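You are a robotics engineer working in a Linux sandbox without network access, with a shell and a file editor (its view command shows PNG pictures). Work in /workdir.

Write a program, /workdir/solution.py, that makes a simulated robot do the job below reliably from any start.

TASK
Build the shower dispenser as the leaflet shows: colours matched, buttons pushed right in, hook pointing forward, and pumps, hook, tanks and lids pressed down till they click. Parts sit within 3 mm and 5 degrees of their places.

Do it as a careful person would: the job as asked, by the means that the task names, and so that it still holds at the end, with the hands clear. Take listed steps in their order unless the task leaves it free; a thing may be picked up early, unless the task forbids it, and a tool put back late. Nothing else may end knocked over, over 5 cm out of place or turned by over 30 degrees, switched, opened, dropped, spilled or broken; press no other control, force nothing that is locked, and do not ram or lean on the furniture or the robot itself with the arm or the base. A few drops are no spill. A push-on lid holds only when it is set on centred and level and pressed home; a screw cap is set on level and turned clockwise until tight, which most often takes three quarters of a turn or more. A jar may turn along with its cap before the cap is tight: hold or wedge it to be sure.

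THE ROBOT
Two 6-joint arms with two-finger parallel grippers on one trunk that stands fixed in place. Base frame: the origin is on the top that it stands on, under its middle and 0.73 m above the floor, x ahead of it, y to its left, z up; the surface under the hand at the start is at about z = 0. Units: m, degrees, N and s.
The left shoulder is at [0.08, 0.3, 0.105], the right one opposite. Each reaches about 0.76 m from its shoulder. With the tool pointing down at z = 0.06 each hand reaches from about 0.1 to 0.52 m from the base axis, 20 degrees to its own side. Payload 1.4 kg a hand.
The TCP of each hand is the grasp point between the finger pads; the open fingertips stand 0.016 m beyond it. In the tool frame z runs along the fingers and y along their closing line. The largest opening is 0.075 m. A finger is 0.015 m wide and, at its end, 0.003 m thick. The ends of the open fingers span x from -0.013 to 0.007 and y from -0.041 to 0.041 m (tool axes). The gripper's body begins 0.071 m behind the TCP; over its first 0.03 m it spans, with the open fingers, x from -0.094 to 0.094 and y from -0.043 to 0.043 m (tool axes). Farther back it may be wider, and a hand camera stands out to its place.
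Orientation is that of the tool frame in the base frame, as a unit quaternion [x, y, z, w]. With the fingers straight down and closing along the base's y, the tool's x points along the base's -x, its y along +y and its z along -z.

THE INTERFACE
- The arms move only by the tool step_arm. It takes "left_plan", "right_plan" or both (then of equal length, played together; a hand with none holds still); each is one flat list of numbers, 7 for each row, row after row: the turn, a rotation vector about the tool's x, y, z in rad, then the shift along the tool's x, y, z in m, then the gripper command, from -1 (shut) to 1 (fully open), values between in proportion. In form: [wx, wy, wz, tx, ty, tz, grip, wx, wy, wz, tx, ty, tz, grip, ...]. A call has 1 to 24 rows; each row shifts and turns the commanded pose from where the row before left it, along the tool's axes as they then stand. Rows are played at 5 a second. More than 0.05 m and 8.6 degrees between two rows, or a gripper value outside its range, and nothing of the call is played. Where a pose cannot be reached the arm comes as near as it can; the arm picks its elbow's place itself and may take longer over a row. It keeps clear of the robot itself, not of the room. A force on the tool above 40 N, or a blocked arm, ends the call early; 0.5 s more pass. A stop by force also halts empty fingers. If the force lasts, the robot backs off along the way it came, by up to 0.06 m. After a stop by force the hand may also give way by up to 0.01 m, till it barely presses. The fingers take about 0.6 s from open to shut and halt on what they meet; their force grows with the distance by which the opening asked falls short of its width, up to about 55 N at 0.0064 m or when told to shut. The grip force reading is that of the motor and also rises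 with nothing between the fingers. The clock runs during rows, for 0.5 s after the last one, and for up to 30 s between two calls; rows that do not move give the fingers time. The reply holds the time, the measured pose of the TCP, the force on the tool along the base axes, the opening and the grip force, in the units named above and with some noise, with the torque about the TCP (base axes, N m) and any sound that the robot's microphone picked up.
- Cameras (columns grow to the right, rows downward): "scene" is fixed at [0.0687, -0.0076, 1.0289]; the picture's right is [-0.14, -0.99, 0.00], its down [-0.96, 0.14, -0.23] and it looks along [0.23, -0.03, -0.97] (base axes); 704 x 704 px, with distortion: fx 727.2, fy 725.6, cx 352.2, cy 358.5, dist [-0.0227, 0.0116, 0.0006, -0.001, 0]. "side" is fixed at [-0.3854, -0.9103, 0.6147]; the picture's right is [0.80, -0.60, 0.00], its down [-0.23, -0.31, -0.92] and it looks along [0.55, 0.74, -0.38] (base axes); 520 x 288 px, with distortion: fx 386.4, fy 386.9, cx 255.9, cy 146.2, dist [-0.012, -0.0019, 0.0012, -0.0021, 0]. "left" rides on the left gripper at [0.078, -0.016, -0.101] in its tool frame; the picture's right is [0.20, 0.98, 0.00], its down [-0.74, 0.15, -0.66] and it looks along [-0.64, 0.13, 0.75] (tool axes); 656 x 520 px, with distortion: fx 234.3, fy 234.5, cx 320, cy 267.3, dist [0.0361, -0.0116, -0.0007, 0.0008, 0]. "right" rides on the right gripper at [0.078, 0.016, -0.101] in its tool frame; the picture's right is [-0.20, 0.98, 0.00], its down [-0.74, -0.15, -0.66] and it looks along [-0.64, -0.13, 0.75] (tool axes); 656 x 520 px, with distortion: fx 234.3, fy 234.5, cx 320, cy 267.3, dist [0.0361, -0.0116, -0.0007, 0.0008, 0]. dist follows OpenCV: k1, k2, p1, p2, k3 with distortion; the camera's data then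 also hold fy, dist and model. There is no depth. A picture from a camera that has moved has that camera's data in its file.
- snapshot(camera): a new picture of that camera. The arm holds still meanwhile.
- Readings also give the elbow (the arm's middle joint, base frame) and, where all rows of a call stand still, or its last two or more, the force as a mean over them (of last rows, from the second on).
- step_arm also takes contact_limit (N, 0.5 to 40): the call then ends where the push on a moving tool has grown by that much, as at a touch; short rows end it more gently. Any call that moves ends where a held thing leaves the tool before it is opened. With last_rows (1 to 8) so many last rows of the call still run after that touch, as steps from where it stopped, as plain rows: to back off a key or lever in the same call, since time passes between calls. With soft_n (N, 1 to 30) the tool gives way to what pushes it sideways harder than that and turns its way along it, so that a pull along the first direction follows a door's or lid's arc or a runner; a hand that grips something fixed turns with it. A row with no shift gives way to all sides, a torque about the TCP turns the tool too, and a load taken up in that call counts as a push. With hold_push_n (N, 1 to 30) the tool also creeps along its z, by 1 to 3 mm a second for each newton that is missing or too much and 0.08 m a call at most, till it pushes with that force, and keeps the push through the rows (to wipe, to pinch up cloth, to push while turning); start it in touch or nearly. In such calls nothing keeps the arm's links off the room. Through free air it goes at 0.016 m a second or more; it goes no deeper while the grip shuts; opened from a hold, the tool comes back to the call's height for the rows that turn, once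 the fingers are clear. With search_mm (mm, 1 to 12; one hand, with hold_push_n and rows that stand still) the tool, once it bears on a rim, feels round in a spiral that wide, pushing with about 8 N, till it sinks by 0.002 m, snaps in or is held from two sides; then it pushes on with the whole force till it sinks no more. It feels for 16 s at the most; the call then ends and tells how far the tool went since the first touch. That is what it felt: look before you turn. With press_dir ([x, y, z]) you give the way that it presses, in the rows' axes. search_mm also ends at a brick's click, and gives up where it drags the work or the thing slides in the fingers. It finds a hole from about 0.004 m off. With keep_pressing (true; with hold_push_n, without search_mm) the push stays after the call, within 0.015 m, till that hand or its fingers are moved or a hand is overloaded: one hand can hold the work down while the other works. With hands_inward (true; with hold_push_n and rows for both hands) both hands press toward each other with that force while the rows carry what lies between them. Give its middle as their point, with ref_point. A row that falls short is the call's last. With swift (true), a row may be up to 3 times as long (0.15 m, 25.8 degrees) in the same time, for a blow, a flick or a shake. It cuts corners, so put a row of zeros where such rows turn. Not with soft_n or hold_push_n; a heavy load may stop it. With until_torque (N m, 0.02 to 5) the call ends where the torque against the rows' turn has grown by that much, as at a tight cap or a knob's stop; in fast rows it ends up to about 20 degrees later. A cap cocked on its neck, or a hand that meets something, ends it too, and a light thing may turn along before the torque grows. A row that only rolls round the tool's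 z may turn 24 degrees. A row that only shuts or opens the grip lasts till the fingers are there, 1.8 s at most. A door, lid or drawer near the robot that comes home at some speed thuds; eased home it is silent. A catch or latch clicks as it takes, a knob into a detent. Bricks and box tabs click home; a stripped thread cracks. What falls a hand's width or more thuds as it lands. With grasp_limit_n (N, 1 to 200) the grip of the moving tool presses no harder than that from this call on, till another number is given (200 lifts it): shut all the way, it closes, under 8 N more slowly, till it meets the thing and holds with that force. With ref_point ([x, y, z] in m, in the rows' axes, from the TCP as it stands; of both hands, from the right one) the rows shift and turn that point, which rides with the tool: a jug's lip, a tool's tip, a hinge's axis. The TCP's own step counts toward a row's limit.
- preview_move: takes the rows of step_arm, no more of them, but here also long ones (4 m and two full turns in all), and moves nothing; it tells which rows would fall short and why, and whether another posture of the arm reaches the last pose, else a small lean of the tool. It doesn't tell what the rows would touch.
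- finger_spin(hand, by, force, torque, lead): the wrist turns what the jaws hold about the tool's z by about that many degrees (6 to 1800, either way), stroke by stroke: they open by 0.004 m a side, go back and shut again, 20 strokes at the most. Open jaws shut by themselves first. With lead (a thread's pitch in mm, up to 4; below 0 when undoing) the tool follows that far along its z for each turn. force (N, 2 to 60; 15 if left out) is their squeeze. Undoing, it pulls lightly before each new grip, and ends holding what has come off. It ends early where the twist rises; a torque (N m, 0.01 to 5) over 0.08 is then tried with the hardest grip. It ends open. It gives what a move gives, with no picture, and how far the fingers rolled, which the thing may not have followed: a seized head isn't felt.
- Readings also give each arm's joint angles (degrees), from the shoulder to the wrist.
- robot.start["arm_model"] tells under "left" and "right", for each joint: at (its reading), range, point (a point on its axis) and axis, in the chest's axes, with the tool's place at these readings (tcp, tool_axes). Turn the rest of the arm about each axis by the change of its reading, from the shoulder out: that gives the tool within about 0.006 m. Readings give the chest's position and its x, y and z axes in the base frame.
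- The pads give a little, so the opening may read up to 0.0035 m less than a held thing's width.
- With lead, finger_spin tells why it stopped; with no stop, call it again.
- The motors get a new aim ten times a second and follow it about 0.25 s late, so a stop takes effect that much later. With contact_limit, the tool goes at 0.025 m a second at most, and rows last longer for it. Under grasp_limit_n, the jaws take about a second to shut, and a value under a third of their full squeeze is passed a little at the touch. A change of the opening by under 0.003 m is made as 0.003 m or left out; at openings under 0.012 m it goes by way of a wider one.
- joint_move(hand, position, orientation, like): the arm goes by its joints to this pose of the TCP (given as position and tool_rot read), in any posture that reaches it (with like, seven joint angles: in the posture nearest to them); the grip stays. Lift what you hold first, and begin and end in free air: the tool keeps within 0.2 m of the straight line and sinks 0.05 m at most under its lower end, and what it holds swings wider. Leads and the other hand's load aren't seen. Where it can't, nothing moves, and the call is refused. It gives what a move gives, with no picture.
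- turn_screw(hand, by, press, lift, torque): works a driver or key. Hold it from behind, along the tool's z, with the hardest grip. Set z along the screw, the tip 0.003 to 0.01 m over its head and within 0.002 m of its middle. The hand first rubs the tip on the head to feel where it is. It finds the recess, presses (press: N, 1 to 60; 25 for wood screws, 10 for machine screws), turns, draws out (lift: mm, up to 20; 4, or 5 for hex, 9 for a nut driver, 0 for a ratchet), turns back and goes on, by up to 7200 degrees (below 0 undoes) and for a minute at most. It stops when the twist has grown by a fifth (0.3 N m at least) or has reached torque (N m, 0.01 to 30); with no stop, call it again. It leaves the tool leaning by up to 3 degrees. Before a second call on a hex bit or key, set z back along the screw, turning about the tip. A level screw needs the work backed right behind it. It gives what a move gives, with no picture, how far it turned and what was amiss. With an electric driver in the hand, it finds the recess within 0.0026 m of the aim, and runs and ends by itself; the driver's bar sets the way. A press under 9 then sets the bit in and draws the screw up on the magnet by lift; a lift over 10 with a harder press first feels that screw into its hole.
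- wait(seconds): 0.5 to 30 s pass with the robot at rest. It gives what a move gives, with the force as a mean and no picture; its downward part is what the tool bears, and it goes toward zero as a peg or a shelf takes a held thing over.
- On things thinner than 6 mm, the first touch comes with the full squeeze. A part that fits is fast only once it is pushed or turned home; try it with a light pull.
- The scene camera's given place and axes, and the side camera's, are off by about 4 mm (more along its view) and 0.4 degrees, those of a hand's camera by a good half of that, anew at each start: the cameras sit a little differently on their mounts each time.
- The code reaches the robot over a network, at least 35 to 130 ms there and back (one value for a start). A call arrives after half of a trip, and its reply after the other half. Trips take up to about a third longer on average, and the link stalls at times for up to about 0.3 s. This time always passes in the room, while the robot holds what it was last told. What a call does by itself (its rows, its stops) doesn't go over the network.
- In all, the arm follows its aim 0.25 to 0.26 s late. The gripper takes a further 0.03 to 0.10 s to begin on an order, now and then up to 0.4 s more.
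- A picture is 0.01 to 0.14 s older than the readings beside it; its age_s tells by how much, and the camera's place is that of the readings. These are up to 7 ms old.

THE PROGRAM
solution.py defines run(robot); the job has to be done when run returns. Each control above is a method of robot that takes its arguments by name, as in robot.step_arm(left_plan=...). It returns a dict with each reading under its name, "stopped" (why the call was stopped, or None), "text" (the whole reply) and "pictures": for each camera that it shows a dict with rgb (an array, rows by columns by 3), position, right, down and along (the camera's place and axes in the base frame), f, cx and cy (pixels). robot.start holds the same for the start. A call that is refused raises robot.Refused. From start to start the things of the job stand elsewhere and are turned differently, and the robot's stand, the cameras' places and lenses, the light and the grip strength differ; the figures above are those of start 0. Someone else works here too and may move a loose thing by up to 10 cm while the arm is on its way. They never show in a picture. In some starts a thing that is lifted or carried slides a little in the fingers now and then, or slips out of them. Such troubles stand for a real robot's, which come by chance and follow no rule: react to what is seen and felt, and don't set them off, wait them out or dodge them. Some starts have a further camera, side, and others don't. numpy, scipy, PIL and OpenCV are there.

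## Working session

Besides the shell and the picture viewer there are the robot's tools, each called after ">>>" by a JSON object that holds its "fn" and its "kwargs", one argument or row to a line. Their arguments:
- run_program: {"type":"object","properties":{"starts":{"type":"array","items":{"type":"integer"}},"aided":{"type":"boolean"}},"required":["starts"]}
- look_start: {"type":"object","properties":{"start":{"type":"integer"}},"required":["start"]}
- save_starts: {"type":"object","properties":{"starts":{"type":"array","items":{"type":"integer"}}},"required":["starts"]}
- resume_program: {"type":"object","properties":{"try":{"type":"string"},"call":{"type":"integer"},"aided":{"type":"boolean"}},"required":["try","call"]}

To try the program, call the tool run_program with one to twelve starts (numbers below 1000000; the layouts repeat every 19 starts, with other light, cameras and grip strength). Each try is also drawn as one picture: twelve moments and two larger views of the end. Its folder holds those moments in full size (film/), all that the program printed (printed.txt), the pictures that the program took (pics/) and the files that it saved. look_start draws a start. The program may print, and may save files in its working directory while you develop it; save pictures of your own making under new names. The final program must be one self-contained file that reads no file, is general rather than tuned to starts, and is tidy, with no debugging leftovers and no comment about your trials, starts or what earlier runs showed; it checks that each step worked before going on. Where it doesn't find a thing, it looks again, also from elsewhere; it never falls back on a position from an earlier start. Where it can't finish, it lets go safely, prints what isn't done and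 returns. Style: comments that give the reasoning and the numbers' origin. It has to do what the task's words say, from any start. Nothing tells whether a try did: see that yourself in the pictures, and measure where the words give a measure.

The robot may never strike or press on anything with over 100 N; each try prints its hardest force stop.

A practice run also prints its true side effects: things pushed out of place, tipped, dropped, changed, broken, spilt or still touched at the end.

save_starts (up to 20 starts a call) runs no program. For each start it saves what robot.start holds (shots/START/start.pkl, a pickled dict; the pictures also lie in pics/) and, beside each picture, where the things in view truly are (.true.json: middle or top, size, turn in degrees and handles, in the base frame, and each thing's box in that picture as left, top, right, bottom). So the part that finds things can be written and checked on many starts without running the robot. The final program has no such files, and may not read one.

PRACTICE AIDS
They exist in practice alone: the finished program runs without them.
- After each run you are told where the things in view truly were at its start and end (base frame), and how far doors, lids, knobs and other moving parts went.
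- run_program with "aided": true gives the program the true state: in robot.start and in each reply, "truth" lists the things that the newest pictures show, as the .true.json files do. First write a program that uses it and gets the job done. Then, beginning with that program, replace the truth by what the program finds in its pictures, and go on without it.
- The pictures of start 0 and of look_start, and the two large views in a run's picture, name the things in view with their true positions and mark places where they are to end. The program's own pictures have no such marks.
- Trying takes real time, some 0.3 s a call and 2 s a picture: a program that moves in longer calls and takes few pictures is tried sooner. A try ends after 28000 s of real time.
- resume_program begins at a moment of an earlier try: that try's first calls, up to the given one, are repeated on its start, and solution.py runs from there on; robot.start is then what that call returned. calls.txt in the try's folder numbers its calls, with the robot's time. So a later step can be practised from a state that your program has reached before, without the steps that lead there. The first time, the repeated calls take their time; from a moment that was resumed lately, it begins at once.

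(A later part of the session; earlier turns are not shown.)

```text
truly, at the start (base frame, m): blue push button middle [0.149, -0.266, 0.023], turned -117.0 degrees; pink push button middle [0.163, 0.201, 0.023], turned 29.0 degrees; green push button middle [0.163, 0.308, 0.023], turned -176.0 degrees; pump unit middle [0.355, -0.025, 0.024], turned -114.0 degrees; blue shampoo tank middle [0.321, -0.106, 0.039], turned 154.0 degrees; blue tank lid middle [0.238, 0.404, 0.021], turned 87.0 degrees; pump unit middle [0.273, 0.243, 0.024], turned 128.0 degrees; pink conditioner tank middle [0.344, 0.363, 0.039], turned 99.0 degrees; pink tank lid middle [0.359, -0.2, 0.021], turned 93.0 degrees; pump unit middle [0.285, -0.284, 0.024], turned -157.0 degrees; green body wash tank middle [0.356, 0.21, 0.039], turned -70.0 degrees; green tank lid middle [0.272, -0.2, 0.021], turned -90.0 degrees; flannel hook middle [0.184, -0.115, 0.036], turned -90.0 degrees; dispenser leaflet middle [0.535, 0.166, 0.133], turned -90.0 degrees; brown work board middle [0.272, 0.075, 0.01], turned -90.0 degrees; dispenser body middle [0.268, 0.062, 0.057], turned -90.0 degrees
truly, at the end (base frame, m): blue push button middle [0.229, 0.139, 0.037], turned 91.0 degrees; pink push button middle [0.23, 0.075, 0.037], turned -90.0 degrees; green push button middle [0.23, 0.011, 0.037], turned 90.0 degrees; pump unit middle [0.275, 0.011, 0.055], turned -173.0 degrees; blue shampoo tank middle [0.275, 0.139, 0.11], turned 90.0 degrees; blue tank lid middle [0.275, 0.139, 0.16], turned -90.0 degrees; pump unit middle [0.275, 0.139, 0.055], turned 173.0 degrees; pink conditioner tank middle [0.275, 0.075, 0.11], turned -178.0 degrees; pink tank lid middle [0.275, 0.075, 0.16],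 turned -177.0 degrees; pump unit middle [0.275, 0.075, 0.055], turned -150.0 degrees; green body wash tank middle [0.275, 0.011, 0.11], turned 0.0 degrees; green tank lid middle [0.275, 0.011, 0.16], turned 180.0 degrees; flannel hook middle [0.259, -0.035, 0.062], turned -90.0 degrees; small yellow t-shirt middle [0.357, 0.579, 0.028], its own corners (two of the hem, then the upper outer ends) [[0.294, 0.597, 0.002], [0.323, 0.51, 0.002], [0.353, 0.483, 0.001], [0.313, 0.661, 0.001]], the middle of its top edge [0.457, 0.558, 0.002], 20% lying open
Setback: the right arm was stopped (out of reach).
The dispenser is built.

start 83: the program ran to its end; ended at 1996 s after 944 calls; force stops 0; side effects: none; picture: runs/023_start83/film.png
truly, at the start (base frame, m): blue push button middle [0.218, -0.228, 0.023], turned 78.0 degrees; pink push button middle [0.224, 0.147, 0.023], turned 32.0 degrees; green push button middle [0.233, 0.264, 0.023], turned 169.0 degrees; pump unit middle [0.414, 0.294, 0.024], turned -14.0 degrees; blue shampoo tank middle [0.384, -0.152, 0.039], turned 161.0 degrees; blue tank lid middle [0.323, 0.344, 0.021], turned 140.0 degrees; pump unit middle [0.498, 0.352, 0.012], turned -127.0 degrees; pink conditioner tank middle [0.435, 0.224, 0.039], turned -68.0 degrees; pink tank lid middle [0.331, -0.238, 0.021], turned -111.0 degrees; pump unit middle [0.433, -0.291, 0.024], turned 158.0 degrees; green body wash tank middle [0.445, 0.142, 0.039], turned 118.0 degrees; green tank lid middle [0.296, -0.354, 0.016], turned -49.0 degrees; flannel hook middle [0.223, -0.16, 0.02], turned 35.0 degrees; small yellow t-shirt middle [0.407, 0.529, 0.028], its own corners (two of the hem, then the upper outer ends)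 [[0.344, 0.547, 0.002], [0.373, 0.46, 0.002], [0.403, 0.433, 0.001], [0.363, 0.611, 0.001]], the middle of its top edge [0.507, 0.508, 0.002], 20% lying open; brown work board middle [0.322, 0.025, 0.01], turned -90.0 degrees; dispenser body middle [0.318, 0.012, 0.057], turned -90.0 degrees
truly, at the end (base frame, m): blue push button middle [0.281, 0.089, 0.037], turned -90.0 degrees; pink push button middle [0.281, 0.025, 0.037], turned 90.0 degrees; green push button middle [0.281, -0.038, 0.037], turned 90.0 degrees; pump unit middle [0.326, 0.089, 0.055], turned -177.0 degrees; blue shampoo tank middle [0.326, 0.089, 0.11], turned 90.0 degrees; blue tank lid middle [0.326, 0.089, 0.16], turned 90.0 degrees; pump unit middle [0.326, 0.025, 0.055], turned -66.0 degrees; pink conditioner tank middle [0.326, 0.025, 0.11], turned -180.0 degrees; pink tank lid middle [0.326, 0.025, 0.16], turned 90.0 degrees; pump unit middle [0.326, -0.039, 0.055], turned -155.0 degrees; green body wash tank middle [0.326, -0.039, 0.11], turned -90.0 degrees; green tank lid middle [0.326, -0.039, 0.16], turned 90.0 degrees; flannel hook middle [0.31, -0.085, 0.062], turned -90.0 degrees
Setback: the pink lid does not go into its seat.
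Setback: the pink lid does not go into its seat.
Setback: the pink lid is not where it was.
The dispenser is built.

start 84: the program ran to its end; ended at 1507 s after 670 calls; force stops 0; side effects: none; picture: runs/023_start84/film.png
truly, at the start (base frame, m): blue push button middle [0.241, -0.373, 0.023], turned -62.0 degrees; pink push button middle [0.251, 0.079, 0.023], turned 75.0 degrees; green push button middle [0.237, 0.185, 0.023], turned -90.0 degrees; pump unit middle [0.55, 0.166, 0.012], turned 18.0 degrees; blue shampoo tank middle [0.341, -0.27, 0.039], turned -41.0 degrees; blue tank lid middle [0.312, 0.252, 0.021], turned -91.0 degrees; pump unit middle [0.453, 0.226, 0.024], turned 145.0 degrees; pink conditioner tank middle [0.387, 0.177, 0.039], turned -179.0 degrees; pink tank lid middle [0.383, -0.446, 0.017], turned 10.0 degrees; pump unit middle [0.432, -0.21, 0.024], turned 143.0 degrees; green body wash tank middle [0.406, 0.059, 0.039], turned -82.0 degrees; green tank lid middle [0.322, -0.35, 0.021], turned -90.0 degrees; flannel hook middle [0.215, -0.238, 0.02], turned -96.0 degrees; small yellow t-shirt middle [0.407, 0.429, 0.028], its own corners (two of the hem, then the upper outer ends) [[0.344, 0.447, 0.002], [0.373, 0.36, 0.002], [0.403, 0.333, 0.001], [0.363, 0.511, 0.001]], the middle of its top edge [0.507, 0.408, 0.002], 20% lying open; dispenser body middle [0.318, -0.088, 0.057], turned -90.0 degrees; brown work board middle [0.322, -0.075, 0.01], turned -90.0 degrees
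truly, at the end (base frame, m): blue push button middle [0.28, -0.012, 0.037], turned -90.0 degrees; pink push button middle [0.28, -0.075, 0.037], turned 90.0 degrees; green push button middle [0.28, -0.139, 0.037], turned -90.0 degrees; blue shampoo tank middle [0.325, -0.011, 0.11], turned 90.0 degrees; blue tank lid middle [0.325, -0.011, 0.16], turned -90.0 degrees; pink conditioner tank middle [0.325, -0.075, 0.11], turned 179.0 degrees; pink tank lid middle [0.325, -0.075, 0.16], turned -1.0 degrees; pump unit middle [0.325, -0.075, 0.055], turned 142.0 degrees; green body wash tank middle [0.325, -0.139, 0.11], turned -89.0 degrees; green tank lid middle [0.325, -0.139, 0.16], turned 90.0 degrees; flannel hook middle [0.309, -0.186, 0.062], turned -90.0 degrees
The dispenser is built.

start 85: the program ran to its end; ended at 2989 s after 1526 calls; force stops 5, the hardest at 40 N; side effects: none; picture: runs/023_start85/film.png
truly, at the start (base frame, m): blue push button middle [0.173, -0.226, 0.023], turned 159.0 degrees; pink push button middle [0.221, 0.253, 0.023], turned 29.0 degrees; green push button middle [0.172, 0.327, 0.023], turned 121.0 degrees; pump unit middle [0.34, 0.186, 0.024], turned -88.0 degrees; blue shampoo tank middle [0.381, -0.113, 0.039], turned 2.0 degrees; blue tank lid middle [0.272, 0.38, 0.021], turned -90.0 degrees; pump unit middle [0.436, 0.32, 0.012], turned -43.0 degrees; pink conditioner tank middle [0.362, 0.355, 0.06], turned -90.0 degrees; pink tank lid middle [0.37, -0.281, 0.021], turned -18.0 degrees; pump unit middle [0.307, -0.115, 0.024], turned 52.0 degrees; green body wash tank middle [0.288, 0.308, 0.039], turned 173.0 degrees; green tank lid middle [0.265, -0.255, 0.021], turned -5.0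 degrees; flannel hook middle [0.19, -0.091, 0.02], turned -38.0 degrees; dispenser leaflet middle [0.545, 0.074, 0.133], turned -89.0 degrees; brown work board middle [0.272, 0.075, 0.01], turned -90.0 degrees; dispenser body middle [0.268, 0.062, 0.057], turned -90.0 degrees
truly, at the end (base frame, m): blue push button middle [0.23, 0.139, 0.037], turned -90.0 degrees; pink push button middle [0.23, 0.075, 0.037], turned -90.0 degrees; green push button middle [0.23, 0.012, 0.037], turned -90.0 degrees; pump unit middle [0.275, 0.075, 0.055], turned -159.0 degrees; blue shampoo tank middle [0.275, 0.139, 0.11], turned 90.0 degrees; blue tank lid middle [0.275, 0.139, 0.16], turned 91.0 degrees; pink conditioner tank middle [0.275, 0.075, 0.11], turned -90.0 degrees; pink tank lid middle [0.267, 0.262, 0.021], turned 4.0 degrees; green body wash tank middle [0.275, 0.011, 0.11], turned -90.0 degrees; green tank lid middle [0.278, 0.009, 0.166], turned 89.0 degrees; flannel hook middle [0.259, -0.035, 0.062], turned -90.0 degrees; small yellow t-shirt middle [0.357, 0.579, 0.028], its own corners (two of the hem, then the upper outer ends) [[0.294, 0.597, 0.002], [0.323, 0.51, 0.002], [0.353, 0.483, 0.001], [0.313, 0.661, 0.001]], the middle of its top edge [0.457, 0.558, 0.002], 20% lying open
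Setback: the left arm was stopped (stopped in row 5 (left hand): the force on the tool passed its limit at 40 N (the readings are from after the stop); the commanded pose is now the measured one).
Setback: the left arm was stopped (stopped in row 5 (left hand): the force on the tool passed its limit at 40 N (the readings are from after the stop); the commanded pose is now the measured one).
Setback: the left arm was stopped (stopped in row 4 (left hand): the force on the tool passed its limit at 40 N (the readings are from after the stop); the commanded pose is now the measured one).
Setback: the left arm was stopped (stopped in row 4 (left hand): the force on the tool passed its limit at 40 N (the readings are from after the stop); the commanded pose is now the measured one).
Setback: the right arm was stopped (stopped in row 5 (right hand): the force on the tool passed its limit at 40 N (the readings are from after the stop); the commanded pose is now the measured one).
The green lid is down, but no click was heard.
Setback: the pink lid does not go into its seat.
Setback: the pink lid does not go into its seat.
Setback: the pink lid does not go into its seat.
Setback: the pink lid does not go into its seat.
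Setback: the pink lid does not go into its seat.
failed <run_path>.Cap
Not done: pink lid.

start 86: the program ran to its end; ended at 2981 s after 1550 calls; force stops 0; side effects: none; picture: runs/023_start86/film.png
truly, at the start (base frame, m): blue push button middle [0.198, -0.425, 0.023], turned 169.0 degrees; pink push button middle [0.237, 0.105, 0.023], turned -90.0 degrees; green push button middle [0.224, 0.166, 0.023], turned -161.0 degrees; pump unit middle [0.293, 0.158, 0.024], turned 110.0 degrees; blue shampoo tank middle [0.431, -0.262, 0.039], turned -57.0 degrees; blue tank lid middle [0.322, 0.23, 0.021], turned -90.0 degrees; pump unit middle [0.424, -0.125, 0.024], turned 118.0 degrees; pink conditioner tank middle [0.426, 0.151, 0.039], turned 2.0 degrees; pink tank lid middle [0.445, -0.407, 0.021], turned 92.0 degrees; pump unit middle [0.353, -0.338, 0.024], turned -155.0 degrees; green body wash tank middle [0.413, 0.069, 0.039], turned 64.0 degrees; green tank lid middle [0.316, -0.439, 0.02], turned -115.0 degrees; flannel hook middle [0.256, -0.341, 0.02], turned -102.0 degrees; small yellow t-shirt middle [0.407, 0.429, 0.028], its own corners (two of the hem, then the upper outer ends) [[0.344, 0.447, 0.002], [0.373, 0.36, 0.002], [0.403, 0.333, 0.001], [0.363, 0.511, 0.001]], the middle of its top edge [0.507, 0.408, 0.002], 20% lying open; dispenser body middle [0.318, -0.088, 0.057], turned -90.0 degrees; brown work board middle [0.322, -0.075, 0.01], turned -90.0 degrees
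truly, at the end (base frame, m): blue push button middle [0.279, -0.011, 0.037], turned -90.0 degrees; pink push button middle [0.279, -0.075, 0.037], turned -90.0 degrees; green push button middle [0.279, -0.138, 0.037], turned 90.0 degrees; pump unit middle [0.324, -0.011, 0.055], turned 157.0 degrees; blue shampoo tank middle [0.324, -0.011, 0.11], turned 90.0 degrees; blue tank lid middle [0.323, -0.007, 0.166], turned 0.0 degrees; pump unit middle [0.324, -0.075, 0.055], turned 151.0 degrees; pink conditioner tank middle [0.324, -0.075, 0.11], turned -180.0 degrees; pink tank lid middle [0.445, -0.407, 0.021], turned 92.0 degrees; pump unit middle [0.324, -0.139, 0.055], turned 148.0 degrees; green body wash tank middle [0.324, -0.139, 0.11], turned -90.0 degrees; green tank lid middle [0.324, -0.139, 0.16], turned 90.0 degrees; flannel hook middle [0.309, -0.185, 0.062], turned -90.0 degrees
Setback: the right arm was stopped (stopped in row 7 (right hand): the held thing left the tool; the commanded pose is now the measured one).
Setback: the blue tank has shifted in the fingers.
Setback: the blue lid does not go into its seat.
Setback: the blue lid does not go into its seat.
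Setback: the blue lid does not go into its seat.
Setback: the blue lid does not go into its seat.
Setback: the blue lid does not go into its seat.
Setback: the blue lid does not go into its seat.
Setback: the blue lid does not go into its seat.
failed <run_path>.Cap
Not done: blue lid, pink lid.

start 87: the program ran to its end; ended at 2008 s after 889 calls; force stops 10, the hardest at 41 N; side effects: none; picture: runs/023_start87/film.png
truly, at the start (base frame, m): blue push button middle [0.164, -0.175, 0.023], turned -57.0 degrees; pink push button middle [0.157, 0.204, 0.023], turned 168.0 degrees; green push button middle [0.146, 0.36, 0.023], turned 170.0 degrees; pump unit middle [0.332, 0.011, 0.024], turned -76.0 degrees; blue shampoo tank middle [0.332, -0.11, 0.039], turned 9.0 degrees; blue tank lid middle [0.272, 0.38, 0.021], turned -90.0 degrees; pump unit middle [0.452, 0.314, 0.012], turned 19.0 degrees; pink conditioner tank middle [0.357, 0.322, 0.039], turned 141.0 degrees; pink tank lid middle [0.332, -0.279, 0.021], turned -6.0 degrees; pump unit middle [0.478, -0.211, 0.012], turned 54.0 degrees; green body wash tank middle [0.366, 0.216, 0.039], turned -96.0 degrees; green tank lid middle [0.272, -0.2, 0.021], turned -90.0 degrees; flannel hook middle [0.184, -0.115, 0.036], turned -90.0 degrees; dispenser leaflet middle [0.542, 0.061, 0.133], turned -92.0 degrees; dispenser body middle [0.268, 0.062, 0.057], turned -90.0 degrees; brown work board middle [0.272, 0.075, 0.01], turned -90.0 degrees
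truly, at the end (base frame, m): blue push button middle [0.23, 0.139, 0.037], turned 90.0 degrees; pink push button middle [0.23, 0.076, 0.037], turned 90.0 degrees; green push button middle [0.23, 0.011, 0.037], turned -90.0 degrees; pump unit middle [0.275, 0.076, 0.055], turned 27.0 degrees; blue shampoo tank middle [0.275, 0.14, 0.11], turned 90.0 degrees; blue tank lid middle [0.278, 0.132, 0.166], turned -180.0 degrees; pump unit middle [0.275, 0.14, 0.055], turned -176.0 degrees; pink conditioner tank middle [0.275, 0.076, 0.11], turned -180.0 degrees; pink tank lid middle [0.278, 0.073, 0.166], turned -90.0 degrees; pump unit middle [0.275, 0.012, 0.055], turned -173.0 degrees; green body wash tank middle [0.275, 0.012, 0.11], turned -90.0 degrees; green tank lid middle [0.275, 0.012, 0.16], turned -180.0 degrees; flannel hook middle [0.259, -0.035, 0.062], turned -90.0 degrees; small yellow t-shirt middle [0.357, 0.579, 0.028], its own corners (two of the hem, then the upper outer ends) [[0.294, 0.597, 0.002], [0.323, 0.51, 0.002], [0.353, 0.483, 0.001], [0.313, 0.661, 0.001]], the middle of its top edge [0.457, 0.558, 0.002], 20% lying open
Setback: the pink lid looks different each time.
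Setback: the left arm was stopped (stopped in row 3 (left hand): the force on the tool passed its limit at 41 N (the readings are from after the stop); the commanded pose is now the measured one).
Setback: the left arm was stopped (stopped in row 5 (left hand): the force on the tool passed its limit at 40 N (the readings are from after the stop); the commanded pose is now the measured one).
Setback: the left arm was stopped (stopped in row 4 (left hand): the force on the tool passed its limit at 40 N (the readings are from after the stop); the commanded pose is now the measured one).
Setback: the left arm was stopped (stopped in row 3 (left hand): the force on the tool passed its limit at 41 N (the readings are from after the stop); the commanded pose is now the measured one).
Setback: the left arm was stopped (stopped in row 3 (left hand): the force on the tool passed its limit at 41 N (the readings are from after the stop); the commanded pose is now the measured one).
Setback: the left arm was stopped (stopped in row 5 (left hand): the force on the tool passed its limit at 40 N (the readings are from after the stop); the commanded pose is now the measured one).
Setback: the left arm was stopped (stopped in row 2 (left hand): the force on the tool passed its limit at 41 N (the readings are from after the stop); the commanded pose is now the measured one).
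The blue lid is down, but no click was heard.
Setback: the left arm was stopped (stopped in row 5 (left hand): the force on the tool passed its limit at 40 N (the readings are from after the stop); the commanded pose is now the measured one).
Setback: the left arm was stopped (stopped in row 5 (left hand): the force on the tool passed its limit at 40 N (the readings are from after the stop); the commanded pose is now the measured one).
Setback: the left arm was stopped (stopped in row 3 (left hand): the force on the tool passed its limit at 41 N (the readings are from after the stop); the commanded pose is now the measured one).
The pink lid is down, but no click was heard.
The dispenser is built.
```

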